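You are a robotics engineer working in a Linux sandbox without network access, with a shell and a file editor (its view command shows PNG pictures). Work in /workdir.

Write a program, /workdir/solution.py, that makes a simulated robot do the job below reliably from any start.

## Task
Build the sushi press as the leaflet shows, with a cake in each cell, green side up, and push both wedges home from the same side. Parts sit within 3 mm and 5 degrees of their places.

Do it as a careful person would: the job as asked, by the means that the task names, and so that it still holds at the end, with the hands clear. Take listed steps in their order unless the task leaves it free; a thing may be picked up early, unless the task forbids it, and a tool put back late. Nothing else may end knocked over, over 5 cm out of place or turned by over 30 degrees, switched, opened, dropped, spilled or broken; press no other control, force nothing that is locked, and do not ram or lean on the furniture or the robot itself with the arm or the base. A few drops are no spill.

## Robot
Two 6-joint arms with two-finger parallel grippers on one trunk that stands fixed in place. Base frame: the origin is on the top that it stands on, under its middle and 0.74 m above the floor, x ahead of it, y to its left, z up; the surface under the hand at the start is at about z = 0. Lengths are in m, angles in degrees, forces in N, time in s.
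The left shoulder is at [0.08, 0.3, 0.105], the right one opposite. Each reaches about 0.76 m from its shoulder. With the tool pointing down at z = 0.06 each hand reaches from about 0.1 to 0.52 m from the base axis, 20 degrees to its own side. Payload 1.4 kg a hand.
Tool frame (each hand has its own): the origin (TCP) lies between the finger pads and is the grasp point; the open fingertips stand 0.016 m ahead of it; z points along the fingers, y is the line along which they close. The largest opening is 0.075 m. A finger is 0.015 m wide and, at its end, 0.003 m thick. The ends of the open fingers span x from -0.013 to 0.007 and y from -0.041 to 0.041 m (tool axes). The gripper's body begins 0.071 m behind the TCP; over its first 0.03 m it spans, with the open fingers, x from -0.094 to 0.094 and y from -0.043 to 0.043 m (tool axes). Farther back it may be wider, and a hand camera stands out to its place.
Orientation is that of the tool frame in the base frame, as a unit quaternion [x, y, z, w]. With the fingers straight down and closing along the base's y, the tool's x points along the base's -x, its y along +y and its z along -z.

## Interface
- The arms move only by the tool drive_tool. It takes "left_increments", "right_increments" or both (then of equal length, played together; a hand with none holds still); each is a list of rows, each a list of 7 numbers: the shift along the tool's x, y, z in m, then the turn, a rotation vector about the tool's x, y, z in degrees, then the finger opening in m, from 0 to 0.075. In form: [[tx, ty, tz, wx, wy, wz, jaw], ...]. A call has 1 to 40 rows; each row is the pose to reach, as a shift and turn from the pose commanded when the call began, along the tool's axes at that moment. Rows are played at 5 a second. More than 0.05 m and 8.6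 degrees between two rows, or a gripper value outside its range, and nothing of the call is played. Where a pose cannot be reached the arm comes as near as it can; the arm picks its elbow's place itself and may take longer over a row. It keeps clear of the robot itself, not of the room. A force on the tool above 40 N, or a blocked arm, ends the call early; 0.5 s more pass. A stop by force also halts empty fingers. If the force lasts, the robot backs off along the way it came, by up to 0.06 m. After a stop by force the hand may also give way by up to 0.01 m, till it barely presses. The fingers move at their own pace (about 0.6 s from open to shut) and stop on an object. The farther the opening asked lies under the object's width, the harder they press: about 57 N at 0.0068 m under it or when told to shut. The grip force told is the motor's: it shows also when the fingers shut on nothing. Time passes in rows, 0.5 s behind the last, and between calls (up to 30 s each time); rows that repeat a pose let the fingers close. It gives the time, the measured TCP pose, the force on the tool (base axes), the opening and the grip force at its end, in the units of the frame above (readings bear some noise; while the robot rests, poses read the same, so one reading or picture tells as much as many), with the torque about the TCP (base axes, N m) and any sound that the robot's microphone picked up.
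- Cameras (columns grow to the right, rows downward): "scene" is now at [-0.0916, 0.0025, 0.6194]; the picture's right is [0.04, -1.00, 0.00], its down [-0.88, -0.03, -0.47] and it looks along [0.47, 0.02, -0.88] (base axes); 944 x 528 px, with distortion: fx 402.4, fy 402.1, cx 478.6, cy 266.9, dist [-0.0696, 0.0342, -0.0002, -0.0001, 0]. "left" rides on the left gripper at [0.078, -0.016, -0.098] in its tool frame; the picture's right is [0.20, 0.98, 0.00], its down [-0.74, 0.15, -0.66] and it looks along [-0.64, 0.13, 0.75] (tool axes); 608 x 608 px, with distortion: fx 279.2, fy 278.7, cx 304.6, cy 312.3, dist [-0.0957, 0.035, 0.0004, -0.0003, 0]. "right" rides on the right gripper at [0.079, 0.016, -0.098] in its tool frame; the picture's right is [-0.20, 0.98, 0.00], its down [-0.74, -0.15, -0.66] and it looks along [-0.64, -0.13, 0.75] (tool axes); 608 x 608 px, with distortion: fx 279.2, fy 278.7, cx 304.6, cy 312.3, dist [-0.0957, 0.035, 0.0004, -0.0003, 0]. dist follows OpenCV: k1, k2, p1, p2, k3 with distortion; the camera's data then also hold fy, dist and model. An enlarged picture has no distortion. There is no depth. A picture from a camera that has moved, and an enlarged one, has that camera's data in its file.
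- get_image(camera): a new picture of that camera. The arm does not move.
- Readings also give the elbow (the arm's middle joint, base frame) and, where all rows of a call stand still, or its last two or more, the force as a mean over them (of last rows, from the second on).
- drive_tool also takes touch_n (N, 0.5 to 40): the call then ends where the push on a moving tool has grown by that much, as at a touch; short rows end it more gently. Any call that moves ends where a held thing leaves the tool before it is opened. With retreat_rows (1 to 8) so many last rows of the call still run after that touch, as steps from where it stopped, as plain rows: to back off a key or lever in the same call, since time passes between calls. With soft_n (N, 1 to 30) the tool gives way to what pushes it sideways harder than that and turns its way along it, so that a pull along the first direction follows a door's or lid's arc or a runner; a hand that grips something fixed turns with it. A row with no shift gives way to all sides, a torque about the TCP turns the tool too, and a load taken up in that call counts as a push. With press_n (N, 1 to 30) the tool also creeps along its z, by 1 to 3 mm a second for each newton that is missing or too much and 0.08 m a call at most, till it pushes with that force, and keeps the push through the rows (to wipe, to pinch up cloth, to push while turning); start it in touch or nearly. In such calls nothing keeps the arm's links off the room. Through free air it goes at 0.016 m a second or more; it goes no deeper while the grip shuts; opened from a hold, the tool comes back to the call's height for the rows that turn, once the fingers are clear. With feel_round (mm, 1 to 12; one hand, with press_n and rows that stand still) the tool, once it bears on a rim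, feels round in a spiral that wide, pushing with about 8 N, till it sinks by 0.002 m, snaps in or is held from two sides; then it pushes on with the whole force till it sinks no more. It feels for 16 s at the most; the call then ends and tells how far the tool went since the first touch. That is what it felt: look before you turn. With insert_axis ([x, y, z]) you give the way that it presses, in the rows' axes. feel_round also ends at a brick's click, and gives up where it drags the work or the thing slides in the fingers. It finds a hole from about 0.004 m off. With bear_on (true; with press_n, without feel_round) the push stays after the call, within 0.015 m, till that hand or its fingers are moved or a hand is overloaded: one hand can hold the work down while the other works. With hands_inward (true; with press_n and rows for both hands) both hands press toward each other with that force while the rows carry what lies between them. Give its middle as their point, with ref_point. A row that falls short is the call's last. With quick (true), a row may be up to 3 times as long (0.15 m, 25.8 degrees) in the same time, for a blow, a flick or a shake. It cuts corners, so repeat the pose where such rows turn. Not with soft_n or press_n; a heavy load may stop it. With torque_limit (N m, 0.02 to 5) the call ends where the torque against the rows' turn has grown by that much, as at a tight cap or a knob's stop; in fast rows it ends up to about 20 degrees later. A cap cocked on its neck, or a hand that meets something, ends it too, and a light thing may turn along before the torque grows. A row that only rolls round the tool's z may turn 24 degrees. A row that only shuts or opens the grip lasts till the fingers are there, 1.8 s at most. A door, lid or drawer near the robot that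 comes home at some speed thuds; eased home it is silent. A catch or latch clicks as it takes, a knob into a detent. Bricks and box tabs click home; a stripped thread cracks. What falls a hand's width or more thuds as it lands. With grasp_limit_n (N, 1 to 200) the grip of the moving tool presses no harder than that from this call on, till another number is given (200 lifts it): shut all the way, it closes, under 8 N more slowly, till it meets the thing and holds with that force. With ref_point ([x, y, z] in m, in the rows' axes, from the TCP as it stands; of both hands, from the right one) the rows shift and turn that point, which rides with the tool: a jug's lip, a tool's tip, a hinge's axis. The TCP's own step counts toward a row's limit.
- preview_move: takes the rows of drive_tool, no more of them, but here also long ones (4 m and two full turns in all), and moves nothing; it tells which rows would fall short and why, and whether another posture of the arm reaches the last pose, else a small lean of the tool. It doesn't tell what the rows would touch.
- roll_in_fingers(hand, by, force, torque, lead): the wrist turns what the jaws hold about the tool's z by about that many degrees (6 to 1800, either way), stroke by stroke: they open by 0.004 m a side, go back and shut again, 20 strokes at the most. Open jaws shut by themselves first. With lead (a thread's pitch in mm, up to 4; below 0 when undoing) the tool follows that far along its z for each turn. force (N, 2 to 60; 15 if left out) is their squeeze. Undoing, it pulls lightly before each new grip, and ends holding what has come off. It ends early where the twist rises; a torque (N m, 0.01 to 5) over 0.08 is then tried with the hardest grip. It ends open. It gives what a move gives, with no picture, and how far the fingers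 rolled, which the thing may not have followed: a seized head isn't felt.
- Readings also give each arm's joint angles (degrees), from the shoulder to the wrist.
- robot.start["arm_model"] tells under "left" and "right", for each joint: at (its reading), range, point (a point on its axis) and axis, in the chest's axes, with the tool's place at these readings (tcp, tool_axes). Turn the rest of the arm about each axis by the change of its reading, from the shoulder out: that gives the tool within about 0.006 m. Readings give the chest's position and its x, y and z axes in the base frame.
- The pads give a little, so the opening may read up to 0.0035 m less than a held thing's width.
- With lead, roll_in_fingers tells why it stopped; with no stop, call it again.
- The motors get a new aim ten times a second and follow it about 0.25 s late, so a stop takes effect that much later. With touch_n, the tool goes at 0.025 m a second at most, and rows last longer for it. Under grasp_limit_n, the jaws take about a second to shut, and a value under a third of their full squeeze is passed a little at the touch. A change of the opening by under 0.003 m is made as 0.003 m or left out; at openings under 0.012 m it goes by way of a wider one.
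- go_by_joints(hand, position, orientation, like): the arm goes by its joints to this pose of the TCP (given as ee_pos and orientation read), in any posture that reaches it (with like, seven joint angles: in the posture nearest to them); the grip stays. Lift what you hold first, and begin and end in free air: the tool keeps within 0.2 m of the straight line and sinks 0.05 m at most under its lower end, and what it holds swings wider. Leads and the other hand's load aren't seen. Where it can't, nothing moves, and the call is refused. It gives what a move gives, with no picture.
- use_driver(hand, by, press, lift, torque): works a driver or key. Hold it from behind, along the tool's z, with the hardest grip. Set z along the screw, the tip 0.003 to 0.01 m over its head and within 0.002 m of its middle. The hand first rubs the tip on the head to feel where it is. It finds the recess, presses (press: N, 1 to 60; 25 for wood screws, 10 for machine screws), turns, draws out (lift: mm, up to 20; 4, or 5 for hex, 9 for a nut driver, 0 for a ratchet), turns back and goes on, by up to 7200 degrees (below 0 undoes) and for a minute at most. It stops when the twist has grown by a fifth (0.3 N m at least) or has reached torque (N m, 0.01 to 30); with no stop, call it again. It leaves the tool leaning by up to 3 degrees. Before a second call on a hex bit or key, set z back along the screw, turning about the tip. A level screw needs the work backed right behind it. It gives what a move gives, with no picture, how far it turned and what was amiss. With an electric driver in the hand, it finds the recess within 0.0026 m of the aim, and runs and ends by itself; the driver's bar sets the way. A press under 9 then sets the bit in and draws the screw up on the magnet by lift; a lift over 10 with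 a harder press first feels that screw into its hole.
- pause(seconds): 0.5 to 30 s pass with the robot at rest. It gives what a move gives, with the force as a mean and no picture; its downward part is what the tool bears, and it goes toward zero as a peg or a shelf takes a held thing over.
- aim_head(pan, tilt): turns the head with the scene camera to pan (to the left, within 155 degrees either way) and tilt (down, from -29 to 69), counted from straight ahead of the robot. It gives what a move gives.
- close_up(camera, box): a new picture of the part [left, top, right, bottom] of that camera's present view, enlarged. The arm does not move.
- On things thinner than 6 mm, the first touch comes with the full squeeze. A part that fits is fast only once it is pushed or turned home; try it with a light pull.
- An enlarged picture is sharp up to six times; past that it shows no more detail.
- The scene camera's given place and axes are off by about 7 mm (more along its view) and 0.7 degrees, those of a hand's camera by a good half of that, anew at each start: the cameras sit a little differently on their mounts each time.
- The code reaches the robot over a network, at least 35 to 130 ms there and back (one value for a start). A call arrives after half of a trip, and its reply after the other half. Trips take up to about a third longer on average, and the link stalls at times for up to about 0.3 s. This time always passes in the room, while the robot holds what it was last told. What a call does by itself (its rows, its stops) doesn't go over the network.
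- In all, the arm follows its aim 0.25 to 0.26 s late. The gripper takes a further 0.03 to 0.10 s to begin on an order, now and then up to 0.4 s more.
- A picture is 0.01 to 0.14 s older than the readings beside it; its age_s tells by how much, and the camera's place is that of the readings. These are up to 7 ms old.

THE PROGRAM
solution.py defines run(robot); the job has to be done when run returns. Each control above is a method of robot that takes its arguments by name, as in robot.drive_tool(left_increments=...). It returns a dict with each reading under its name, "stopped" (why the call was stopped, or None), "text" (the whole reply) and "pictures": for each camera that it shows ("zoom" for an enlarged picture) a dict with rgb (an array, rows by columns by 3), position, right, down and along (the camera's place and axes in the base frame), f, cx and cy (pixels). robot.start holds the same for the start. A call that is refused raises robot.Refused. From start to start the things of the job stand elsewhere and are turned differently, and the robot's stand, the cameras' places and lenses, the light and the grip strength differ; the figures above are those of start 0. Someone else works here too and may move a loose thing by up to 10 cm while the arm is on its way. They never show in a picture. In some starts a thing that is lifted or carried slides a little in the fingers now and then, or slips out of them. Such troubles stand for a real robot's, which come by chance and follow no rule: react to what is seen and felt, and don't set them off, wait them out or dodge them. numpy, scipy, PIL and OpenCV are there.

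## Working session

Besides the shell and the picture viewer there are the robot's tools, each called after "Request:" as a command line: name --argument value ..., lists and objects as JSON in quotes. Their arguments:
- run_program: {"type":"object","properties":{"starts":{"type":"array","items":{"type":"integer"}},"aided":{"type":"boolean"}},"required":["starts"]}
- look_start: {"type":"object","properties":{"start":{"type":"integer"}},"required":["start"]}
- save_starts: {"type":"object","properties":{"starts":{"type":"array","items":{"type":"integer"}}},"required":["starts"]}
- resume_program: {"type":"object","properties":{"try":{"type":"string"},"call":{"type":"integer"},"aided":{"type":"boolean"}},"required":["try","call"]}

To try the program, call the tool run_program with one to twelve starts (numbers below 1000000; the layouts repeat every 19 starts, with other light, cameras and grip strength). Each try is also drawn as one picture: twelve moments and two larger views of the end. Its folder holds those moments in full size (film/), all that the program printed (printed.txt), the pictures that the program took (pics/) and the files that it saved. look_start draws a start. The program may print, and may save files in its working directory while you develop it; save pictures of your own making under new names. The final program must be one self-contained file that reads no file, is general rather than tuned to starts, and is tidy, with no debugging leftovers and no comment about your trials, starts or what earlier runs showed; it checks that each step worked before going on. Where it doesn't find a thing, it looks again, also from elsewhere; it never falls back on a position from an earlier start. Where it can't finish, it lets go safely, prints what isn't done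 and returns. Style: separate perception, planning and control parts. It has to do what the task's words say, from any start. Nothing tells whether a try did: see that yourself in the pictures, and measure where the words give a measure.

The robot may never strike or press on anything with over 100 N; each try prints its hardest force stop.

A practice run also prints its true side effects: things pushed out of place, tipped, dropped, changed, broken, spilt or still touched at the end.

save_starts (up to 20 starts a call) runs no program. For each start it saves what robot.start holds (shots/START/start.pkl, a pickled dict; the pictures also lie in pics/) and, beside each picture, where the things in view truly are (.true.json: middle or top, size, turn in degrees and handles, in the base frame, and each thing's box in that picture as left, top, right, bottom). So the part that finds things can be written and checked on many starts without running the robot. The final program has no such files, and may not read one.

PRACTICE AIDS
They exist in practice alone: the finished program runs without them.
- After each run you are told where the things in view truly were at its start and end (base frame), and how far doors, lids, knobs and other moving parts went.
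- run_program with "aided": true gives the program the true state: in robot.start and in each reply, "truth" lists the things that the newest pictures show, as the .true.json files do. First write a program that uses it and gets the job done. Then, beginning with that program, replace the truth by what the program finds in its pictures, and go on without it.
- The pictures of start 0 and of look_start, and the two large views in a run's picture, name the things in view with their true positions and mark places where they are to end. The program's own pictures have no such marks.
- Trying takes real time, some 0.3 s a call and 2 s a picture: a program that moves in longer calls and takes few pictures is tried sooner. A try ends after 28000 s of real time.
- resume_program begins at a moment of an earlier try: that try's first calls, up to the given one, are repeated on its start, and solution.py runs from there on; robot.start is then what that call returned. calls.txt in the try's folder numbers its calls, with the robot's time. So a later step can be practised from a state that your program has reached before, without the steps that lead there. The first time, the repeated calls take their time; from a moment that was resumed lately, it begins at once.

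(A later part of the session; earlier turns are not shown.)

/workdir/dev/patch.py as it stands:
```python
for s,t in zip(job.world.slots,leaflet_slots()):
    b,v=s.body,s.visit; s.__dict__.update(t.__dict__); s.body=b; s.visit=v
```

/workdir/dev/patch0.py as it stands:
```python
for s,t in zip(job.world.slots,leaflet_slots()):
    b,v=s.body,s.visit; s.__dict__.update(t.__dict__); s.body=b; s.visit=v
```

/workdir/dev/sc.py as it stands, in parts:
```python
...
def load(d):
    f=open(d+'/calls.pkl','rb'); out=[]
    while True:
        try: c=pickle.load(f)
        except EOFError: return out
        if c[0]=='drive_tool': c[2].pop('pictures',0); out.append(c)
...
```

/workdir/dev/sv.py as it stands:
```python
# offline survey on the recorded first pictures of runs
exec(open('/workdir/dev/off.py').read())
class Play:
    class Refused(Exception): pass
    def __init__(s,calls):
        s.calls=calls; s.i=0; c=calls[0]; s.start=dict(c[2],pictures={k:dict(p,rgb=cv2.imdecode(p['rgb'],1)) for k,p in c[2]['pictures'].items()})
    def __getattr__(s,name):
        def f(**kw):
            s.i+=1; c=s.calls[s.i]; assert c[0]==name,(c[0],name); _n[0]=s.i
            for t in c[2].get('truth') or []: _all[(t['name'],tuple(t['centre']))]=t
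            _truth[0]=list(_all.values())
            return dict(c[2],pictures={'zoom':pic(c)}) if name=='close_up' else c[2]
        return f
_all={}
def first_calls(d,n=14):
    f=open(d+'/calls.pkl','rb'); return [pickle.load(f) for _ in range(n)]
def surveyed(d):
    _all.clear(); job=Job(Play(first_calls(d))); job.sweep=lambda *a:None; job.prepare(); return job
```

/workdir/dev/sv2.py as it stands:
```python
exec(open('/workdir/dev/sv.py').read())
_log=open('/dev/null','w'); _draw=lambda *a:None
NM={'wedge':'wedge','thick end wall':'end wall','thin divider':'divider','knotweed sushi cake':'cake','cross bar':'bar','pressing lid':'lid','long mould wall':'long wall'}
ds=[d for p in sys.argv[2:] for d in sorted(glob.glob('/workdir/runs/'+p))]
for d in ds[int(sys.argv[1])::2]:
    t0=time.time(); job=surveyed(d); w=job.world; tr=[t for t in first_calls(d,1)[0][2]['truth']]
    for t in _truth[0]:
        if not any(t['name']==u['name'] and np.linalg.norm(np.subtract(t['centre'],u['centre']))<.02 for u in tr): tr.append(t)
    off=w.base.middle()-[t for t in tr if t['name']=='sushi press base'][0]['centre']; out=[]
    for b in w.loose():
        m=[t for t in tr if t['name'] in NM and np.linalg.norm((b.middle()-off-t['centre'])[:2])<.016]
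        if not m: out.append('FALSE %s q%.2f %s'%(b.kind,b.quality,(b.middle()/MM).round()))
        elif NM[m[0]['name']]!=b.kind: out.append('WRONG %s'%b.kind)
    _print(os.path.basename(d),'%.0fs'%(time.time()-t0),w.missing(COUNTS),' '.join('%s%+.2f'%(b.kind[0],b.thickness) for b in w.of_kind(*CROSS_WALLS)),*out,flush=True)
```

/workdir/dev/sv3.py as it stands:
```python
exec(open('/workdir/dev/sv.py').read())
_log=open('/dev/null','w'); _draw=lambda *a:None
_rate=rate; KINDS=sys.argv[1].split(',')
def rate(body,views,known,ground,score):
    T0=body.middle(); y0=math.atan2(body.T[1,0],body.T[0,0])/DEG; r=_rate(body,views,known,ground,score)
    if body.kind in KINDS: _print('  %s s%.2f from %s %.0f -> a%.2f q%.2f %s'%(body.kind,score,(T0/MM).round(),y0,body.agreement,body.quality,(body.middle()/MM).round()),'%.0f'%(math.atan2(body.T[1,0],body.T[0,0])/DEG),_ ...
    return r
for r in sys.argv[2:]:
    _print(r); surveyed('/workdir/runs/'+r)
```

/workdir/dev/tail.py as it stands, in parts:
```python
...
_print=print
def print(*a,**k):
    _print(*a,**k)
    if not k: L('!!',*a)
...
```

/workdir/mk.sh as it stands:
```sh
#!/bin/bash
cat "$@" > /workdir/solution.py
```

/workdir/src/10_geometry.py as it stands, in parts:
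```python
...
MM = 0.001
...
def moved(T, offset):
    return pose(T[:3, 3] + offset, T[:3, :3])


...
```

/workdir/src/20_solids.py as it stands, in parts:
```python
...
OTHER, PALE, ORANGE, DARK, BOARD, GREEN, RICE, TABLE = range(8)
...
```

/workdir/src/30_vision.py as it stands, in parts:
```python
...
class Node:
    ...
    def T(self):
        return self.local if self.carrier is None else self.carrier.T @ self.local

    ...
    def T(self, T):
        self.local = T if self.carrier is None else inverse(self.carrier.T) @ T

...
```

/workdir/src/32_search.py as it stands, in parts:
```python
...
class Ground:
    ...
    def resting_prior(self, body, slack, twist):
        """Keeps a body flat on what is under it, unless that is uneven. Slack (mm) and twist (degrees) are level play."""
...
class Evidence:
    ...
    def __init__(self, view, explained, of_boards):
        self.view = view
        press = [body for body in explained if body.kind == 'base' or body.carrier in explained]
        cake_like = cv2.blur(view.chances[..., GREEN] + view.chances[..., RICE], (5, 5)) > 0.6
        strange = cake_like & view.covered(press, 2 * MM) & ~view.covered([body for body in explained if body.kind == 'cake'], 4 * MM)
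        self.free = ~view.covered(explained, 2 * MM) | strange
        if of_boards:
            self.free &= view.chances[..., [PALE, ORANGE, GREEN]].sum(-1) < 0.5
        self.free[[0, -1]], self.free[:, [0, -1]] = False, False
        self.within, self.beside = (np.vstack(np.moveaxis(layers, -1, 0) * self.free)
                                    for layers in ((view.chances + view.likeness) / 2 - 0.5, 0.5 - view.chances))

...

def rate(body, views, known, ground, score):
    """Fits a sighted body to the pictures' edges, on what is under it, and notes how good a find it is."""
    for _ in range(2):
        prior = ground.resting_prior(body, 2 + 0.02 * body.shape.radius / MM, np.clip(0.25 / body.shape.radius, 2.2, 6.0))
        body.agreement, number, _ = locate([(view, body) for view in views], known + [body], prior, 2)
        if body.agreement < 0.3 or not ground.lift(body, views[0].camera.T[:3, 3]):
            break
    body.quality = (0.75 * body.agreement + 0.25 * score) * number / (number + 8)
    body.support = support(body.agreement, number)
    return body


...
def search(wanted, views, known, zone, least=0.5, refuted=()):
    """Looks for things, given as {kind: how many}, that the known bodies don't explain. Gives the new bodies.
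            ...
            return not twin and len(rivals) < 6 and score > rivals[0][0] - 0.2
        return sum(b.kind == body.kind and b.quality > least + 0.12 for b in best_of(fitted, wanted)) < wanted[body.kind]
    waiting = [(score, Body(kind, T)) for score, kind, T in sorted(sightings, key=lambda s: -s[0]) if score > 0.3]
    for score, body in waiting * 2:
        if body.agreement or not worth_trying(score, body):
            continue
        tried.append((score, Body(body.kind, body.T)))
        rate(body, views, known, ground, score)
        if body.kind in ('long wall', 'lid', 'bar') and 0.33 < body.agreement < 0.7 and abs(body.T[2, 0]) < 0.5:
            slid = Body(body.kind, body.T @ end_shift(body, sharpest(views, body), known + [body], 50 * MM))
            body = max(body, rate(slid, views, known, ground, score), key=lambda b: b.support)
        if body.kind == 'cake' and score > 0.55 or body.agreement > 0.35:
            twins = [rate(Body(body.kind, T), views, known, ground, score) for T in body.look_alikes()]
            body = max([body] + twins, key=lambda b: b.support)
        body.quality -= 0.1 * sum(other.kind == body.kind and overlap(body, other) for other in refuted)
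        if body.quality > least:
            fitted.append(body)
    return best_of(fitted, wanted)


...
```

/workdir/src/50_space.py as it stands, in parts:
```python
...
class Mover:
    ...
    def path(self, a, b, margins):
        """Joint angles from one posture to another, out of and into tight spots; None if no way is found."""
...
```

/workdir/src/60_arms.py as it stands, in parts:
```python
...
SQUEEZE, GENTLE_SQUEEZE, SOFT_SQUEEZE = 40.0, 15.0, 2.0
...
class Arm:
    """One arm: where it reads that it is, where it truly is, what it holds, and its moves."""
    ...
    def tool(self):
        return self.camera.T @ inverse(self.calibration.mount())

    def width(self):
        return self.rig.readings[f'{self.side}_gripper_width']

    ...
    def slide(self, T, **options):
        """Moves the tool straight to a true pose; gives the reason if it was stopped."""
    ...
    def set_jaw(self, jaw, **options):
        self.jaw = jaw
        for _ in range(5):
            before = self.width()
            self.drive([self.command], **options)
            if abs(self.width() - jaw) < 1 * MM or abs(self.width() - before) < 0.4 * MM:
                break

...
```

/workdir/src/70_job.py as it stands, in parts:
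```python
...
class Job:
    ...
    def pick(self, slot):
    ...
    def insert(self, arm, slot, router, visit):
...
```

View /workdir/dev/a.png

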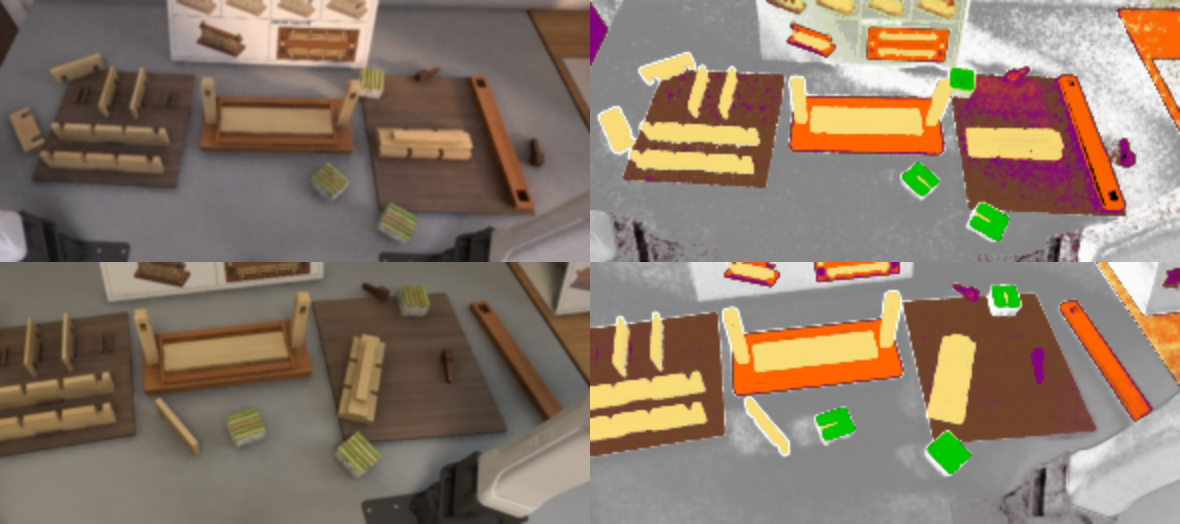

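```bash
cd /workdir && python3 - <<'E'
import sys; sys.path.insert(0,'dev'); from ed import *
sub('src/32_search.py','''        if of_boards:
            self.free &= view.chances[..., [PALE, ORANGE, GREEN]].sum(-1) < 0.5
''','''        chances = view.chances.copy()
        if of_boards:
            self.free &= chances[..., [PALE, ORANGE, GREEN]].sum(-1) < 0.5
            chances[..., BOARD] += chances[..., DARK]
''',"((view.chances + view.likeness) / 2 - 0.5, 0.5 - view.chances))","((chances + view.likeness) / 2 - 0.5, 0.5 - chances))")
E
python3 dev/sv3.py "lid" 037_start15 > /tmp/a0 2>&1 & python3 dev/sv3.py "lid,cake board" 037_start17 > /tmp/a1 2>&1; wait; cat /tmp/a0 /tmp/a1 | cut -c1-130 | awk '!/a0\.[012]/' | head -50; grep -n "lid" src/24_shapes.py
```

```text
037_start15
  lid s0.44 from [ 285. -274.   27.] -24 -> a0.39 q0.40 [ 287. -267.   31.] -25 0.39/1257
  lid s0.44 from [ 287. -267.   31.] -25 -> a0.40 q0.41 [ 286. -266.   33.] -25 0.40/1257
  lid s0.40 from [ 249. -236.   89.] 178 -> a0.42 q0.41 [ 246. -237.   89.] -129 0.42/1962
  lid s0.45 from [ 285. -273.   27.] -25 -> a0.39 q0.40 [ 287. -266.   31.] -24 0.39/1255
  lid s0.45 from [ 288. -267.   31.] -24 -> a0.40 q0.41 [ 286. -266.   33.] -25 0.40/1260
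  lid s0.40 from [ 300. -251.   27.] 153 -> a0.32 q0.34 [ 296. -263.   28.] 156 0.32/1620
  lid s0.40 from [ 249. -236.   89.] 178 -> a0.42 q0.41 [ 246. -237.   89.] -129 0.42/1962
  lid s0.38 from [ 299. -246.   27.] 153 -> a0.41 q0.40 [ 288. -259.   27.] 156 0.41/1438
  lid s0.38 from [ 283. -257.   27.] 156 -> a0.44 q0.42 [ 282. -256.   27.] 156 0.44/1414
  lid s0.36 from [ 312. -270.   27.] 154 -> a0.30 q0.31 [ 309. -269.   27.] 156 0.30/1433
037_start17
  cake board s0.68 from [319. 251.   4.] 87 -> a0.44 q0.49 [301. 252.   4.] 88 0.44/661
  cake board s0.66 from [319. 228.   4.] 176 -> a0.45 q0.50 [321. 231.   4.] 178 0.45/568
  cake board s0.63 from [317. 254.   4.] 3 -> a0.50 q0.53 [323. 272.   4.] -2 0.50/712
  cake board s0.42 from [ 326. -358.    4.] 89 -> a0.44 q0.43 [ 305. -356.    4.] 89 0.44/543
  lid s0.47 from [ 286. -309.   27.] 84 -> a0.65 q0.60 [ 285. -311.   27.] 89 0.65/2215
  lid s0.47 from [ 285. -311.   27.] 89 -> a0.65 q0.60 [ 285. -311.   27.] 89 0.65/2198
  lid s0.42 from [ 281. -310.   27.] 89 -> a0.40 q0.40 [ 284. -310.   26.] 89 0.40/1630
  lid s0.42 from [ 284. -310.   26.] 89 -> a0.40 q0.40 [ 284. -309.   26.] 89 0.40/1639
8:def base_solids():
10:    solids = [block(both(120), both(40), (0, 2.7), ORANGE), block(both(139.6), both(57.6), (2.7, root), ORANGE),
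14:        solids += [loft([(both(103.5), (s * (38.7 + chamfer), s * 52), z) for chamfer, z in levels], ORANGE),
21:    return solids
24:def wall_solids(length, thickness, height, notches, upward):
29:    solids = [block(both(end), ys, (level(0), level(root)), PALE)]
34:        solids.append(prism([(x, level(h)) for x, h in outline], ys, PALE))
35:    return solids
38:def lid_solids():
44:def bar_solids():
45:    solids = [block(both(POST_X - 11), both(15), (0, 14), ORANGE)]
47:        solids.append(block((s * (POST_X + 11), s * 141), both(15), (0, 14), ORANGE))
48:        solids += [block(both(11, s * POST_X), (t * 9, t * 15), (0, 14), ORANGE) for t in (-1, 1)]
49:    return solids
52:def wedge_solids():
55:            Solid([(s * half, y, z) for y, half, top in sections for s in (-1, 1) for z in (0, top)], DARK)]
58:def cake_solids():
72:SHAPES = {'base': Shape(base_solids(), 2.5 * MM),
73:          'long wall': Shape(wall_solids(206, 10, 44, LONG_NOTCHES, True), 2 * MM),
74:          'end wall': Shape(wall_solids(100, 10, 38, CROSS_NOTCHES, False), 2 * MM),
75:          'divider': Shape(wall_solids(100, 6, 38, CROSS_NOTCHES, False), 2 * MM),
76:          'cake': Shape(cake_solids(), 2 * MM, crispness=0.8),
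77:          'lid': Shape(lid_solids(), 2 * MM),
78:          'bar': Shape(bar_solids(), 2 * MM),
79:          'wedge': Shape(wedge_solids(), 1 * MM),
92:         'lid': WALL_RESTS + [(turn(X, 131 * DEG), 3)],
95:COUNTS = {'base': 1, 'mould board': 1, 'cake board': 1, 'long wall': 2, 'lid': 1, 'bar': 1, 'cake': 3,
103:    solids = [Solid((cake.centre + (solid.corners - cake.centre) * scale) / MM, solid.material) for solid in cake.solids]
104:    return Shape(solids, 2 * MM, cake.crispness)
```

```bash
cd /workdir && python3 - <<'E'
import sys; sys.path.insert(0,'dev'); from ed import *
sub('src/32_search.py','''def rate(body, views, known, ground, score):''','''def rate(body, views, known, ground, score, slack=2):''',
"ground.resting_prior(body, 2 + 0.02","ground.resting_prior(body, slack + 0.02",
'''        if body.kind in ('long wall', 'lid', 'bar') and 0.33 < body.agreement < 0.7 and abs(body.T[2, 0]) < 0.5:
''','''        if body.kind in ('long wall', 'lid', 'bar') and 0.33 < body.agreement < 0.7 and abs(body.T[2, 0]) < 0.5:
            if body.agreement < 0.5:
                rate(body, views, known, ground, score, slack=7)
''')
E
sed -i 's/def rate(body,views,known,ground,score):/def rate(body,views,known,ground,score,slack=2):/; s/r=_rate(body,views,known,ground,score)/r=_rate(body,views,known,ground,score,slack)/' dev/sv3.py
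(python3 dev/sv2.py 0 '03[4-7]*' > /tmp/a0 2>&1 & python3 dev/sv2.py 1 '03[4-7]*' > /tmp/a1 2>&1; wait); cat /tmp/a0 /tmp/a1 | sed 's/ [ed][+-]0\.[0-9]*//g' | grep -v "{}$" | cut -c1-200
```

```text
034_start3 63s {'wedge': 1}
036_start10 46s {'cake': 1}
037_start13 46s {'cake': 1, 'wedge': 1}
037_start15 61s {'lid': 1}
037_start17 46s {} FALSE wedge q0.49 [ 454. -342.    1.]
034_start2 46s {'bar': 1}
035_start10 54s {'cake': 1}
036_start2 41s {'bar': 1}
037_start16 45s {'wedge': 1}
```

```bash
cd /workdir && ./mk.sh src/*.py dev/tail.py && python3 -m pyflakes solution.py 2>/dev/null | head
```

```text
(no output)
```

Request:
run_program --starts '[0,12,16,17]' --aided true

```text
start 0: the program ran to its end; ended at 1168 s after 612 calls; force stops 0; side effects: none; picture: runs/038_start0/film.png
truly, at the start (base frame, m): sushi press base middle [0.328, 0.007, 0.07], turned -85.0 degrees; long mould wall middle [0.208, 0.323, 0.03], turned -89.0 degrees; thick end wall middle [0.151, 0.34, 0.005], turned -98.0 degrees; thin divider middle [0.366, 0.355, 0.027], turned 1.0 degrees; long mould wall middle [0.266, 0.324, 0.03], turned -89.0 degrees; thick end wall middle [0.505, 0.342, 0.019], turned 73.0 degrees; thin divider middle [0.367, 0.295, 0.027], turned 1.0 degrees; knotweed sushi cake middle [0.211, -0.082, 0.015], turned -108.0 degrees; knotweed sushi cake middle [0.177, -0.329, 0.023], turned -164.0 degrees; knotweed sushi cake middle [0.228, -0.48, 0.015], turned 92.0 degrees; pressing lid middle [0.301, -0.252, 0.027], turned -92.0 degrees; cross bar middle [0.318, -0.399, 0.015], turned -2.0 degrees; wedge middle [0.438, -0.075, 0.01], turned 171.0 degrees; wedge middle [0.232, -0.2, 0.018], turned 128.0 degrees; sushi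 cake board middle [0.322, -0.291, 0.004], turned -92.0 degrees; sushi mould board middle [0.308, 0.325, 0.008], turned -89.0 degrees
truly, at the end (base frame, m): sushi press base middle [0.328, 0.007, 0.07], turned -85.0 degrees; long mould wall middle [0.36, 0.01, 0.044], turned 95.0 degrees; thick end wall middle [0.335, -0.078, 0.047], turned -175.0 degrees; thin divider middle [0.33, -0.02, 0.047], turned 5.0 degrees; long mould wall middle [0.295, 0.005, 0.044], turned 95.0 degrees; thick end wall middle [0.32, 0.094, 0.047], turned 5.0 degrees; thin divider middle [0.325, 0.035, 0.047], turned 5.0 degrees; knotweed sushi cake middle [0.327, 0.009, 0.043], turned -85.0 degrees; knotweed sushi cake middle [0.33, -0.048, 0.043], turned -85.0 degrees; pressing lid middle [0.328, 0.008, 0.077], turned -85.0 degrees; cross bar middle [0.328, 0.007, 0.103], turned 95.0 degrees; wedge middle [0.312, 0.128, 0.12], turned -86.0 degrees; wedge middle [0.334, -0.115, 0.12], turned -86.0 degrees; blue tea bowl middle [-0.023, -0.72, 0.023], turned -90.0 degrees; blue tea bowl middle [0.073, -0.688, 0.023], turned -90.0 degrees; side-handled teapot middle [0.028, -0.803, 0.031], turned -90.0 degrees
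right cake: the fingers met something on their way to the cake.
right cake: the fingers met something on their way to the cake.
The press is built.
JUDGE OK wedges -1.1 -0.4

start 12: the program ran to its end; ended at 1070 s after 591 calls; force stops 0; side effects: none; picture: runs/038_start12/film.png
truly, at the start (base frame, m): sushi press base middle [0.379, -0.094, 0.07], turned -77.0 degrees; long mould wall middle [0.291, 0.202, 0.03], turned -89.0 degrees; thick end wall middle [0.553, 0.247, 0.023], turned -138.0 degrees; thin divider middle [0.449, 0.235, 0.027], turned 1.0 degrees; long mould wall middle [0.349, 0.203, 0.03], turned -89.0 degrees; thick end wall middle [0.246, 0.007, 0.019], turned 118.0 degrees; thin divider middle [0.45, 0.175, 0.027], turned 1.0 degrees; knotweed sushi cake middle [0.209, -0.205, 0.015], turned 1.0 degrees; knotweed sushi cake middle [0.276, -0.379, 0.023], turned -92.0 degrees; knotweed sushi cake middle [0.426, -0.587, 0.015], turned 58.0 degrees; pressing lid middle [0.343, -0.354, 0.027], turned -90.0 degrees; cross bar middle [0.365, -0.5, 0.015], turned 0.0 degrees; wedge middle [0.419, -0.301, 0.018], turned 149.0 degrees; wedge middle [0.497, -0.272, 0.018], turned 172.0 degrees; sushi mould board middle [0.391, 0.204, 0.008], turned -89.0 degrees; sushi cake board middle [0.365, -0.392, 0.004], turned -90.0 degrees
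truly, at the end (base frame, m): sushi press base middle [0.379, -0.094, 0.07], turned -77.0 degrees; long mould wall middle [0.347, -0.101, 0.044], turned -77.0 degrees; thick end wall middle [0.36, -0.009, 0.047], turned -167.0 degrees; thin divider middle [0.386, -0.12, 0.047], turned 13.0 degrees; long mould wall middle [0.412, -0.085, 0.044], turned -77.0 degrees; thick end wall middle [0.399, -0.177, 0.047], turned 13.0 degrees; thin divider middle [0.373, -0.066, 0.047], turned 13.0 degrees; pressing lid middle [0.38, -0.092, 0.077], turned 103.0 degrees; cross bar middle [0.38, -0.094, 0.103], turned -77.0 degrees; wedge middle [0.403, -0.214, 0.12], turned -77.0 degrees; wedge middle [0.347, 0.024, 0.12], turned -78.0 degrees; blue tea bowl middle [0.027, -0.82, 0.023], turned -90.0 degrees; blue tea bowl middle [0.123, -0.788, 0.023], turned -90.0 degrees; side-handled teapot middle [0.078, -0.903, 0.031], turned -90.0 degrees
The left end wall stuck short of its place.
The left end wall stuck short of its place.
The left end wall stuck short of its place.
right cake: the fingers did not close on the cake as they should.
The press is built.
JUDGE OK wedges -0.4 0.6

start 16: the program ran to its end; ended at 958 s after 483 calls; force stops 0; side effects: none; picture: runs/038_start16/film.png
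truly, at the start (base frame, m): sushi press base middle [0.327, -0.038, 0.07], turned -89.0 degrees; long mould wall middle [0.229, 0.27, 0.03], turned -88.0 degrees; thick end wall middle [0.344, 0.421, 0.025], turned -76.0 degrees; thin divider middle [0.386, 0.306, 0.027], turned 2.0 degrees; long mould wall middle [0.287, 0.272, 0.03], turned -88.0 degrees; thick end wall middle [0.216, -0.077, 0.019], turned -75.0 degrees; thin divider middle [0.388, 0.246, 0.027], turned 2.0 degrees; knotweed sushi cake middle [0.435, -0.195, 0.02], turned 161.0 degrees; knotweed sushi cake middle [0.105, -0.161, 0.015], turned -133.0 degrees; knotweed sushi cake middle [0.383, -0.27, 0.023], turned 2.0 degrees; pressing lid middle [0.299, -0.33, 0.027], turned -104.0 degrees; cross bar middle [0.315, -0.45, 0.015], turned 0.0 degrees; wedge middle [0.295, -0.53, 0.01], turned -80.0 degrees; wedge middle [0.068, -0.463, 0.01], turned 61.0 degrees; sushi mould board middle [0.329, 0.273, 0.008], turned -88.0 degrees; sushi cake board middle [0.315, -0.342, 0.004], turned -90.0 degrees
truly, at the end (base frame, m): sushi press base middle [0.327, -0.038, 0.07], turned -89.0 degrees; long mould wall middle [0.36, -0.038, 0.044], turned -89.0 degrees; thick end wall middle [0.326, 0.047, 0.047], turned -179.0 degrees; thin divider middle [0.327, -0.067, 0.047], turned 1.0 degrees; long mould wall middle [0.294, -0.039, 0.044], turned 91.0 degrees; thick end wall middle [0.328, -0.124, 0.047], turned -179.0 degrees; thin divider middle [0.326, -0.01, 0.047], turned 1.0 degrees; knotweed sushi cake middle [0.328, -0.094, 0.043], turned -89.0 degrees; knotweed sushi cake middle [0.327, -0.038, 0.043], turned 90.0 degrees; pressing lid middle [0.327, -0.038, 0.077], turned -89.0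 degrees; cross bar middle [0.327, -0.038, 0.103], turned 91.0 degrees; wedge middle [0.324, -0.161, 0.12], turned -90.0 degrees; wedge middle [0.32, 0.084, 0.12], turned -90.0 degrees; blue tea bowl middle [0.073, -0.738, 0.023], turned -90.0 degrees; blue tea bowl middle [-0.023, -0.77, 0.023], turned -90.0 degrees; side-handled teapot middle [0.028, -0.853, 0.031], turned -90.0 degrees
The press is built.
JUDGE OK wedges -0.6 -0.9

start 17: the program ran to its end; ended at 1104 s after 562 calls; force stops 0; side effects: none; picture: runs/038_start17/film.png
truly, at the start (base frame, m): sushi press base middle [0.328, -0.036, 0.07], turned -89.0 degrees; long mould wall middle [0.225, 0.268, 0.03], turned -91.0 degrees; thick end wall middle [0.442, 0.371, 0.027], turned 118.0 degrees; thin divider middle [0.384, 0.294, 0.027], turned -1.0 degrees; long mould wall middle [0.283, 0.267, 0.03], turned -91.0 degrees; thick end wall middle [0.303, 0.442, 0.005], turned -144.0 degrees; thin divider middle [0.383, 0.234, 0.027], turned -1.0 degrees; knotweed sushi cake middle [0.138, -0.232, 0.019], turned -30.0 degrees; knotweed sushi cake middle [0.209, -0.129, 0.015], turned 133.0 degrees; knotweed sushi cake middle [0.428, -0.227, 0.023], turned -101.0 degrees; pressing lid middle [0.293, -0.304, 0.027], turned -90.0 degrees; cross bar middle [0.315, -0.45, 0.015], turned 0.0 degrees; wedge middle [0.289, -0.515, 0.01], turned -106.0 degrees; wedge middle [0.465, -0.354, 0.018], turned -152.0 degrees; sushi cake board middle [0.315, -0.342, 0.004], turned -90.0 degrees; sushi mould board middle [0.325, 0.266, 0.008], turned -91.0 degrees
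truly, at the end (base frame, m): sushi press base middle [0.328, -0.036, 0.07], turned -89.0 degrees; long mould wall middle [0.361, -0.035, 0.044], turned -89.0 degrees; thick end wall middle [0.327, 0.05, 0.047], turned 1.0 degrees; thin divider middle [0.329, -0.063, 0.047], turned 1.0 degrees; long mould wall middle [0.295, -0.036, 0.044], turned 91.0 degrees; thick end wall middle [0.329, -0.122, 0.047], turned -179.0 degrees; thin divider middle [0.328, -0.007, 0.047], turned 1.0 degrees; knotweed sushi cake middle [0.328, -0.034, 0.043], turned 91.0 degrees; knotweed sushi cake middle [0.33, -0.093, 0.043], turned 91.0 degrees; pressing lid middle [0.329, -0.036, 0.077], turned -89.0 degrees; cross bar middle [0.328, -0.036, 0.103], turned 91.0 degrees; wedge middle [0.325, -0.159, 0.12], turned -89.0 degrees; wedge middle [0.322, 0.086, 0.12], turned -90.0 degrees; blue tea bowl middle [0.073, -0.738, 0.023], turned -90.0 degrees; side-handled teapot middle [0.028, -0.853, 0.031], turned -90.0 degrees; sushi cake board middle [0.315, -0.342, 0.004], turned -90.0 degrees
right end wall: the fingers met something on their way to the end wall.
right cake: the fingers did not close on the cake as they should.
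The press is built.
JUDGE OK wedges 0.4 -0.9
```

```bash
cd /workdir && for r in 036_start10 037_start18 038_start12 038_start17 036_start2; do echo == $r; grep -B9 "did not close on the cake\|cake did not come" runs/$r/dev.txt | grep -v "drive" | cut -c10-175 | tail -8; done
```

```text
== 036_start10
 #242     shut {'grasp_limit_n': 2.0} w 46.6 N 2.4
 #245     shut {'grasp_limit_n': 2.0} w 49.1 N 2.4
 #248     shut {'grasp_limit_n': 2.0} w 49.9 N 3.1
 #251     shut {'grasp_limit_n': 2.0} w 49.3 N 3.1
 #254     shut {'grasp_limit_n': 2.0} w 49.9 N 3.0
 #257     shut {'grasp_limit_n': 2.0} w 49.5 N 2.6
 #260     shut {'grasp_limit_n': 2.0} w 50.0 N 2.2
 #263 !! middle cake: the fingers did not close on the cake as they should.
== 037_start18
 #224     shut {'grasp_limit_n': 2.0} w 46.8 N 2.7
 #227     shut {'grasp_limit_n': 2.0} w 49.1 N 2.9
 #230     shut {'grasp_limit_n': 2.0} w 46.8 N 1.4
 #233     shut {'grasp_limit_n': 2.0} w 49.1 N 2.1
 #236     shut {'grasp_limit_n': 2.0} w 49.5 N 2.0
 #239     shut {'grasp_limit_n': 2.0} w 49.1 N 3.0
 #242     shut {'grasp_limit_n': 2.0} w 49.5 N 2.0
 #245 !! middle cake: the fingers did not close on the cake as they should.
== 038_start12
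 #334     shut {'grasp_limit_n': 2.0} w 46.1 N 1.2
 #337     shut {'grasp_limit_n': 2.0} w 46.8 N 2.4
 #340     shut {'grasp_limit_n': 2.0} w 47.5 N 1.9
 #343     shut {'grasp_limit_n': 2.0} w 49.7 N 2.2
 #346     shut {'grasp_limit_n': 2.0} w 49.1 N 1.8
 #349     shut {'grasp_limit_n': 2.0} w 49.4 N 1.8
 #352     shut {'grasp_limit_n': 2.0} w 49.9 N 2.1
 #355 !! right cake: the fingers did not close on the cake as they should.
== 038_start17
 #350     shut {'grasp_limit_n': 2.0} w 46.7 N 2.8
 #353     shut {'grasp_limit_n': 2.0} w 49.4 N 2.3
 #356     shut {'grasp_limit_n': 2.0} w 49.8 N 1.6
 #359     shut {'grasp_limit_n': 2.0} w 49.0 N 2.8
 #362     shut {'grasp_limit_n': 2.0} w 49.8 N 3.0
 #365     shut {'grasp_limit_n': 2.0} w 49.0 N 3.5
 #368     shut {'grasp_limit_n': 2.0} w 49.4 N 2.2
 #371 !! right cake: the fingers did not close on the cake as they should.
== 036_start2
 #276     seated True 0.16/162 [ 2.1  0.8 -0.4] TRUE [2.  1.  0.2] 1.0 deg err [-8.1  7.1 -0.5] yaw -89/-90 tilt 1/0
 #276 PICK right cake right w50 tilt 0  jaw 62 g2.1 c0.9 drop None at [ 205.1 -232.6   32.9] 
 #280     loose cake True 0.16/258 moved [ 1.4 -1.7  0.2  0.1  0.8  1.7] cam [-0.1 -0.5  0.5  0.2  0.1 -0. ] err [-4.4  6.9 -7. ] yaw -105/70 tilt 1/16
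 #282     feel_to left 2.5 [-0.2 -2.4 -0.2] 0.3 deg
 #283     feel_to left 1.5 [ 0.5 -0.8  1.1] 0.3 deg
 #285     shut {'grasp_limit_n': 2.0} w 46.0 N 2.5
 #287     held True 0.45/151 moved [-4.4 -0.3 10.6  2.8 13.3  0.1] w 41.2 err [-4.5  6.  -3.3] yaw -106/74 tilt 13/15
 #289 !! right cake: the cake did not come up with the fingers.
```

```bash
cd /workdir && grep -n "PICK left end wall" runs/038_start12/dev.txt | tail -1; awk '/PICK left end wall/{f=1} /PICK right end wall/{f=0} f' runs/038_start12/dev.txt | tail -62 | cut -c10-165 | grep -v "check\|press " | head -52
```

```text
70: 185  172 #77 PICK left end wall left w10 tilt 25 cam-low jaw 22 g2.7 c0.0 drop None at [507.9 221.9  57.3] 
 #95     feel_to left 1.3 [-0.8  0.1 -1.1] 0.2 deg
 #96     held True 0.86/72 moved [-0.  -0.  -0.  -0.  -0.1  0. ] w 8.8 err [-4.   7.9  2. ] yaw 14/-167 tilt 0/1
 #97       drive left 2 [-1.2  0.4  0.7] {'touch_n': 8.0} F [ 0.6 -1.1  0.5] w 8.8   
 #97     feel_to left 1.2 [-0.8  0.1 -0.9] 0.1 deg
 #98     held True 0.87/75 moved [-0.   0.   0.  -0.   0.1 -0. ] w 8.8 err [-4.2  8.   2.4] yaw 14/-167 tilt 0/1
 #99       drive left 2 [-0.5  0.1  0.2] {'touch_n': 8.0} F [-0.5  1.1 -1.5] w 8.8   
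 #99     feel_to left 0.6 [-0.3  0.1  0.5] 0.2 deg
 #100       drive left 4 [10.5 -0.6 18.9] {'touch_n': 5.0} F [ 0.9 -0.7  0.4] w 8.8   
 #100     feel_to left 0.8 [ 0.5  0.6 -0.1] 0.3 deg
 #101     held True 0.72/63 moved [-0.  -0.   0.  -0.1 -0.   0.1] w 8.8 err [-5.   7.2  1.6] yaw 14/-167 tilt 0/1
 #102       drive left 2 [ 0.4  0.  -0.2] {'touch_n': 8.0} F [-1.1  1.4 -0.9] w 8.8   
 #102     feel_to left 0.9 [0.9 0.3 0. ] 0.2 deg
 #103       drive left 4 [10.  -0.5 17.8] {'touch_n': 8.0} F [-1.3  2.6  0. ] w 8.8 stopped in row 2 (left hand): the force on the tool changed by as much  
 #104       drive left 4 [ 8.6 -0.4 14.2] {'touch_n': 12.8} F [-1.5  1.1 -0.3] w 8.8 stopped in row 3 (left hand): the force on the tool changed by as much 
 #104     feel_to left 16.3 [ 1.   0.  16.2] 0.4 deg
 #104 !! The left end wall stuck short of its place.
 #107     held True 0.78/55 moved [-0.1  0.1 -0.  -0.4  0.2  0.2] w 8.8 err [-4.4  6.7  1.6] yaw 14/-166 tilt 1/1
 #108       drive left 2 [-0.  -0.  -0.6] {'touch_n': 8.0} F [ 0.7 -1.4  0.3] w 8.8   
 #108     feel_to left 1.6 [ 0.2 -0.1 -1.6] 0.7 deg
 #109       drive left 2 [-0.2  0.  -0.5] {'touch_n': 8.0} F [-0.5  0.2 -0.9] w 8.8   
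 #109     feel_to left 1.5 [-0.8 -0.7 -1.2] 0.4 deg
 #110       drive left 4 [ 9.5 -0.2 17.7] {'touch_n': 8.0} F [ 0.2 -2.3  0.4] w 8.8 stopped in row 2 (left hand): the force on the tool changed by as much  
 #111       drive left 4 [ 7.7 -0.4 14.3] {'touch_n': 12.8} F [-2.1  1.3  1.3] w 8.8 stopped in row 4 (left hand): the force on the tool changed by as much 
 #112       drive left 3 [ 3.7 -0.2  7.5] {'touch_n': 16.799999999999997} F [-3.8 -1.8 13.1] w 8.8   
 #112     feel_to left 6.3 [-0.3  0.3  6.3] 0.6 deg
 #112 !! The left end wall stuck short of its place.
 #115     held True 0.81/41 moved [-0.2  0.1  1.  -0.4 -7.5 -0.2] w 8.8 err [-3.7  7.9  1.6] yaw 14/-166 tilt 7/6
 #116       drive left 4 [-7.5  0.8 -6.2] {'touch_n': 8.0} F [-0.8  1.5 -1.9] w 8.8   
 #116     feel_to left 2.2 [1.7 0.4 1.3] 0.6 deg
 #117       drive left 2 [ 1.  -0.   0.3] {'touch_n': 8.0} F [-1.3  0.5  0.6] w 8.8   
 #117     feel_to left 1.2 [0.7 0.3 1. ] 0.1 deg
 #118     held True 0.79/51 moved [ 0.  -0.  -0.1  0.2  0.   0.1] w 8.8 err [-3.9  7.2  1.5] yaw 14/-167 tilt 0/0
 #119       drive left 2 [ 0.3 -0.2  0.4] {'touch_n': 8.0} F [ 0.   0.4 -0.6] w 8.8   
 #119     feel_to left 1.2 [0.5 0.5 1. ] 0.2 deg
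 #120       drive left 4 [ 7.7 -0.4 19.1] {'touch_n': 8.0} F [-1.1  1.4 -1.4] w 8.8 stopped in row 2 (left hand): the force on the tool changed by as much  
 #121       drive left 4 [ 6.7 -0.7 15.2] {'touch_n': 12.8} F [-1.6  1.7 -0.1] w 8.8 stopped in row 3 (left hand): the force on the tool changed by as much 
 #121     feel_to left 16.8 [ 0.3  0.6 16.8] 0.3 deg
 #121 !! The left end wall stuck short of its place.
 #124     held True 0.85/50 moved [-0.2 -0.  -0.1 -0.  -0.1 -0. ] w 8.8 err [-5.6  6.2  1.4] yaw 14/-166 tilt 0/0
 #125       drive left 2 [ 4.2 -0.  -2.6] {'touch_n': 8.0} F [ 0.2  0.5 -0.1] w 8.8   
 #125     feel_to left 2.1 [ 0.3 -0.3 -2. ] 0.5 deg
 #126       drive left 2 [-0.2  0.2 -0.9] {'touch_n': 8.0} F [ 0.4  0.1 -0.9] w 8.8   
 #126     feel_to left 0.9 [ 0.1 -0.2 -0.8] 0.6 deg
 #127     held True 0.73/50 moved [-0.  -0.   0.  -0.2  0.  -0.2] w 8.8 err [-3.7  8.   1.6] yaw 14/-166 tilt 0/1
 #128       drive left 2 [-0.3  0.2 -0.3] {'touch_n': 8.0} F [ 0.7 -1.6  0.1] w 8.8   
 #128     feel_to left 0.8 [-0.5  0.5 -0.4] 0.3 deg
 #129       drive left 4 [ 7.3 -0.3 19. ] {'touch_n': 8.0} F [-2.   2.  -1.5] w 8.8 stopped in row 4 (left hand): the force on the tool changed by as much  
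 #130       drive left 2 [ 2.8 -0.8  5.3] {'touch_n': 12.8} F [-1.5  1.2  2.6] w 8.8   
 #130     feel_to left 1.6 [-0.7  0.2  1.4] 0.3 deg
 #133     seated True 0.84/149 [ 0.  -1.3  1. ] TRUE [-1.3 -0.4 -0. ] 0.3 deg err [-3.2  7.6  1. ] yaw 14/-167 tilt 0/0
```

```bash
cd /workdir && python3 - <<'E'
import glob,re
for f in sorted(glob.glob('runs/03[4-8]*/dev.txt')):
    cur=None; out=[]
    for l in open(f):
        m=re.search(r'PICK .*cake (left|right) w(\d+)',l)
        if m:
            cur=[m.group(2)+':']; out.append(cur)
        elif 'PICK' in l: cur=None
        if cur is None: continue
        m=re.search(r"shut \{'grasp_limit_n': 2.0\} w ([\d.]+)",l)
        if m: cur.append(m.group(1))
        m=re.search(r'held (\w+) \S+ moved \[(.*?)\] w ([\d.]+)',l)
        if m:
            v=[float(x) for x in m.group(2).split()]
            if not any(x.startswith('h') for x in cur): cur.append('h'+m.group(3))
            if abs(v[4])>8 or abs(v[2])>4: cur.append('SLID')
        if '!!' in l: cur.append('!!'+l.split('!!')[1].strip()[-22:].replace(' ','_'))
    print(f[5:-8],' | '.join(' '.join(c) for c in out if len(c)>1))
E
```

```text
034_start1 45: !!tea_bowl_[96._32.__0.] 41.3 h41.3 | 50: 43.2 h43.2 | 50: 46.9 46.5 44.9 h44.9 SLID !!ck_short_of_its_place. !!he_cake_as_it_is_held. !!he_cake_as_it_is_held. !!he_cake_as_it_is_held. !!he_cake_as_it_is_held. !!he_cake_as_it_is_held. !!he_cake_as_it_is_held. !!he_cake_as_it_is_held. !!he_cake_as_it_is_held. !!he_cake_as_it_is_held. !!he_cake_as_it_is_held. !!he_cake_as_it_is_held. !!he_cake_as_it_is_held. !!he_cake_as_it_is_held. !!he_cake_as_it_is_held. !!ft_wedge,_right_wedge. !!l':_[96.0,_32.0,_0.0]}
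034_start2 50: 44.5 h44.5 | 50: 43.3 h43.3 | 45: 38.4 h38.4
034_start3 45: 40.3 h40.3 | 50: 39.4 h39.4 | 50: 43.4 h43.4
034_start4 45: !!tea_bowl_[96._32.__0.] 38.9 h38.9 | 50: 46.4 41.8 h41.8 | 50: 46.6 49.0 49.3 50.0 49.3 49.8 49.1 !!e_cake_as_they_should. | 50: 44.7 h44.5
035_start0 45: 38.8 h38.8 | 50: 46.2 43.9 h43.9 | 45: !!their_way_to_the_cake. | 45: !!their_way_to_the_cake. | 45: !!their_way_to_the_cake. | 45: 41.5 37.7 h37.7
035_start10 50: 45.5 h45.5 | 50: 43.4 h43.4 | 50: 43.4 h43.4
035_start7 45: 41.5 40.0 h40.0 | 50: 46.4 42.3 h42.3 | 50: 45.2 h45.2
035_start8 45: 41.4 41.8 41.4 h41.4 | 45: 41.8 41.4 h41.4 | 50: 41.0 h41.0
036_start0 45: 41.1 h41.1 | 50: 43.9 h43.9 | 45: !!their_way_to_the_cake. | 45: 39.4 h39.4
036_start1 45: 41.9 44.2 41.6 h41.6 | 50: 48.8 46.5 45.9 h45.9 | 45: 41.3 h41.3
036_start10 50: 46.6 49.1 49.9 49.3 49.9 49.5 50.0 !!e_cake_as_they_should. | 50: 43.9 h43.9 | 50: 45.4 h45.4 | 50: 43.4 h43.4
036_start2 50: 45.0 h45.0 | 50: 42.6 h42.6 | 50: 46.0 h41.2 SLID !!e_up_with_the_fingers. | 50: 46.5 42.8 h42.6
037_start11 45: 38.8 h38.8 | 45: 40.6 h40.6 | 50: 49.7 46.5 49.7 49.0 45.8 h45.8 | 50: 46.5 42.0 h42.0
037_start12 50: 46.3 43.9 h43.9 | 50: 46.4 43.3 h43.3 | 50: 43.2 h43.2
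037_start13 50: 46.2 43.9 h43.9 | 50: 43.9 h43.9 | 50: 45.2 h45.2
037_start14 45: 41.6 40.1 h40.1 | 50: 49.5 46.8 46.6 43.7 h43.7 | 50: 45.2 h45.2
037_start15 45: 41.6 41.2 h41.2 | 50: 46.4 43.2 h43.2 | 50: 43.2 h43.2
037_start16 50: 41.6 h41.6 | 45: 40.3 h40.3 | 50: 46.1 42.9 h42.9
037_start17 
037_start18 50: 46.8 49.1 46.8 49.1 49.5 49.1 49.5 !!e_cake_as_they_should. | 50: 44.1 h44.1 | 50: 46.4 45.2 h45.2 | 50: 41.7 h41.7
037_start9 45: 44.0 41.6 h41.6 | 50: 45.8 h45.8 SLID !!ck_short_of_its_place. | 50: 45.2 h45.2
038_start0 45: 41.8 41.1 h41.1 | 50: 43.9 h43.9 | 45: !!their_way_to_the_cake. | 45: !!their_way_to_the_cake. | 45: 40.1 h40.1
038_start12 50: 49.5 47.1 44.2 h44.2 | 50: 41.7 h41.7 | 50: 46.1 46.8 47.5 49.7 49.1 49.4 49.9 !!e_cake_as_they_should. | 50: 44.3 h44.3
038_start16 50: 46.4 43.2 h43.2 | 45: 41.6 40.0 h40.0 | 50: 46.4 44.2 h44.2
038_start17 45: 41.4 39.1 h39.1 | 50: 46.4 43.3 h43.3 | 50: 46.7 49.4 49.8 49.0 49.8 49.0 49.4 !!e_cake_as_they_should. | 50: 46.0 h46.0
```

```bash
cd /workdir; python3 - <<'E'
import sys,glob,pickle; sys.path.insert(0,'/workdir')
import numpy as np
def calls(d):
    f=open(d+'/calls.pkl','rb')
    while True:
        try: yield pickle.load(f)
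        except EOFError: return
c=list(calls('runs/038_start17'))
for i in range(347,358):
    x=c[i]
    if x[0]=='drive_tool':
        k=[k for k in x[1] if 'incr' in k][0]; s=k.split('_')[0]
        print(i,x[1][k][-1][6],x[1].get('grasp_limit_n'),x[2][s+'_gripper_width'],x[2][s+'_gripper_force'],x[2]['time_s'])
E
```

```text
347 0.068 None 0.0684 0.0 724.1
348 0.068 None 0.0684 0.0 725.2
349 0.0 2.0 0.0467 2.1 727.2
350 0.0 2.0 0.0467 2.8 728.1
351 0.068 None 0.068 0.1 729.1
352 0.0 2.0 0.049 1.5 731.2
353 0.0 2.0 0.0494 2.3 732.0
354 0.068 None 0.0684 0.1 733.0
355 0.0 2.0 0.0498 1.6 735.1
356 0.0 2.0 0.0498 1.6 735.9
357 0.068 None 0.0676 0.1 736.9
```

```bash
cd /workdir && sed -n '/^def run/,$p' dev/tail.py | cut -c1-200; grep -n "PICK right cake" runs/038_start17/dev.txt | cut -c1-120
```

```text
def run(robot):
    global Job
    robot=_Robot(robot)
    if robot.start['time_s']>0:
        d,n=open('/workdir/dev/resume.txt').read().split(); _n[0]=int(n)
        job,extra,_=_unsnap([x for x in _snaps(d) if x[0]==int(n)][-1][2],robot); _job[0]=job
        Job.__new__=lambda c,*a:job; Job.__init__=lambda s,r:None; Job.prepare=lambda s:None
        if os.path.exists('/workdir/dev/patch.py'): 
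            g=dict(globals(),job=job,extra=extra); exec(open('/workdir/dev/patch.py').read(),g)
            if g.get('STOP'): return
    try: _run(robot)
    except Exception: print(traceback.format_exc()[-1500:])
    L('end')
    try: _judge(robot)
    except Exception: print(traceback.format_exc()[-600:])
def _judge(robot):
    if not _truth[0]: return
    robot.get_image(camera='scene'); w=_job[0].world; bad=[]; out=[]
    bs=[t for t in _truth[0] if t['name']=='sushi press base'][0]
    B=max((pose(np.array(bs['centre'])*(1,1,0))@turn(Z,bs['yaw']*DEG+k) for k in (0,math.pi)),key=lambda T:T[0,1])
    for slot in w.slots:
        ts=[t for t in _truth[0] if _NAMES.get(t['name'])==slot.kind]
        if slot.kind=='cake': ts=[t for t in ts if np.linalg.norm(apply(inverse(B),t['centre'])-apply(slot.local,SHAPES['cake'].centre))<25*MM]
        if not ts and slot.kind=='cake' and slot.body: continue
        if not ts: bad.append(slot.name+' unseen'); continue
        o,t=min((((apply(inverse(B),t['centre'])-apply(slot.local,SHAPES[slot.kind].centre))/MM,t) for t in ts),key=lambda x:np.linalg.norm(x[0]))
        if np.linalg.norm(o)>(7 if slot.kind=='cake' else 2.6) or t['tilt']>4: bad.append('%s %s t%d'%(slot.name,o.round(),t['tilt']))
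        if slot.kind=='wedge': out.append(round(o[1],1))
    print('JUDGE','FAIL '+'; '.join(bad)[:300] if bad else 'OK','wedges',*out,{k:((v[1]-v[0])/MM).round().tolist() for k,v in _still.items() if np.linalg.norm(v[1]-v[0])>3*MM} or '')
300: 565  710 #341 PICK right cake right w50 tilt 0  jaw 68 g1.6 c0.0 drop None at [221.4 -68.1  29.8] 
333: 597  770 #380 PICK right cake right w50 tilt 15 cam-high jaw 58 g1.7 c0.2 drop None at [227.6 -76.9  29.2] 
```

```bash
cd /workdir && echo "/workdir/runs/038_start17 341" > dev/resume.txt && cp dev/patch.py dev/patch0.py && cat > dev/patch.py <<'E'
STOP=True
def shut(arm,width):
    opening=arm.jaw; out=[]
    for i in range(14):
        arm.set_jaw(0.0, grasp_limit_n=SOFT_SQUEEZE); a=arm.width()
        if a>0.89*width:
            arm.set_jaw(min(0.87*width,a-3.1*MM), grasp_limit_n=4.0)
        out.append('%.1f>%.1f(%.1f)'%(a/MM,arm.width()/MM,arm.rig.readings[arm.side+'_gripper_force']))
        arm.set_jaw(opening)
    _print(*out); raise StopIteration
Arm.shut_softly=shut
try:
    for _ in range(3): job.pick(extra[0])
except StopIteration: pass
a=job.arms['right']; a.slide(moved(a.tool(),0.06*Z))
E
```

```text
(no output)
```

Request:
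resume_program --try "038_start17" --call 341

```text
start 17: the program ran to its end; ended at 802 s after 67 calls; force stops 0; side effects: none; picture: runs/039_start17/film.png
truly, at the start (base frame, m): sushi press base middle [0.328, -0.036, 0.07], turned -89.0 degrees; long mould wall middle [0.225, 0.268, 0.03], turned -91.0 degrees; thick end wall middle [0.442, 0.371, 0.027], turned 118.0 degrees; thin divider middle [0.384, 0.294, 0.027], turned -1.0 degrees; long mould wall middle [0.283, 0.267, 0.03], turned -91.0 degrees; thick end wall middle [0.303, 0.442, 0.005], turned -144.0 degrees; thin divider middle [0.383, 0.234, 0.027], turned -1.0 degrees; knotweed sushi cake middle [0.138, -0.232, 0.019], turned -30.0 degrees; knotweed sushi cake middle [0.209, -0.129, 0.015], turned 133.0 degrees; knotweed sushi cake middle [0.428, -0.227, 0.023], turned -101.0 degrees; pressing lid middle [0.293, -0.304, 0.027], turned -90.0 degrees; cross bar middle [0.315, -0.45, 0.015], turned 0.0 degrees; wedge middle [0.289, -0.515, 0.01], turned -106.0 degrees; wedge middle [0.465, -0.354, 0.018], turned -152.0 degrees; sushi cake board middle [0.315, -0.342, 0.004], turned -90.0 degrees; sushi mould board middle [0.325, 0.266, 0.008], turned -91.0 degrees
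truly, at the end (base frame, m): sushi press base middle [0.328, -0.036, 0.07], turned -89.0 degrees; long mould wall middle [0.361, -0.035, 0.044], turned -89.0 degrees; thick end wall middle [0.327, 0.05, 0.047], turned 1.0 degrees; thin divider middle [0.329, -0.063, 0.047], turned 1.0 degrees; long mould wall middle [0.295, -0.036, 0.044], turned 91.0 degrees; thick end wall middle [0.329, -0.122, 0.047], turned -179.0 degrees; thin divider middle [0.328, -0.007, 0.047], turned 1.0 degrees; knotweed sushi cake middle [0.328, -0.034, 0.043], turned 91.0 degrees; knotweed sushi cake middle [0.23, -0.059, 0.015], turned 133.0 degrees; knotweed sushi cake middle [0.328, 0.02, 0.043], turned -89.0 degrees; pressing lid middle [0.293, -0.304, 0.027], turned -90.0 degrees; cross bar middle [0.315, -0.45, 0.015], turned 0.0 degrees; sushi cake board middle [0.315, -0.342, 0.004], turned -90.0 degrees; sushi mould board middle [0.325, 0.265, 0.008], turned -91.0 degrees; sushi press leaflet middle [0.586, -0.023, 0.133], turned -91.0 degrees
42.6>42.6(4.5) 44.5>44.5(2.8) 45.2>41.8(4.2) 46.4>42.6(4.2) 48.3>42.9(3.7) 46.7>44.1(3.6) 46.4>42.9(2.9) 43.3>43.3(3.4) 45.2>42.9(4.7) 45.2>42.2(4.1) 46.4>42.9(3.5) 46.4>42.6(3.2) 41.8>41.8(3.9) 46.0>43.7(3.3)
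```

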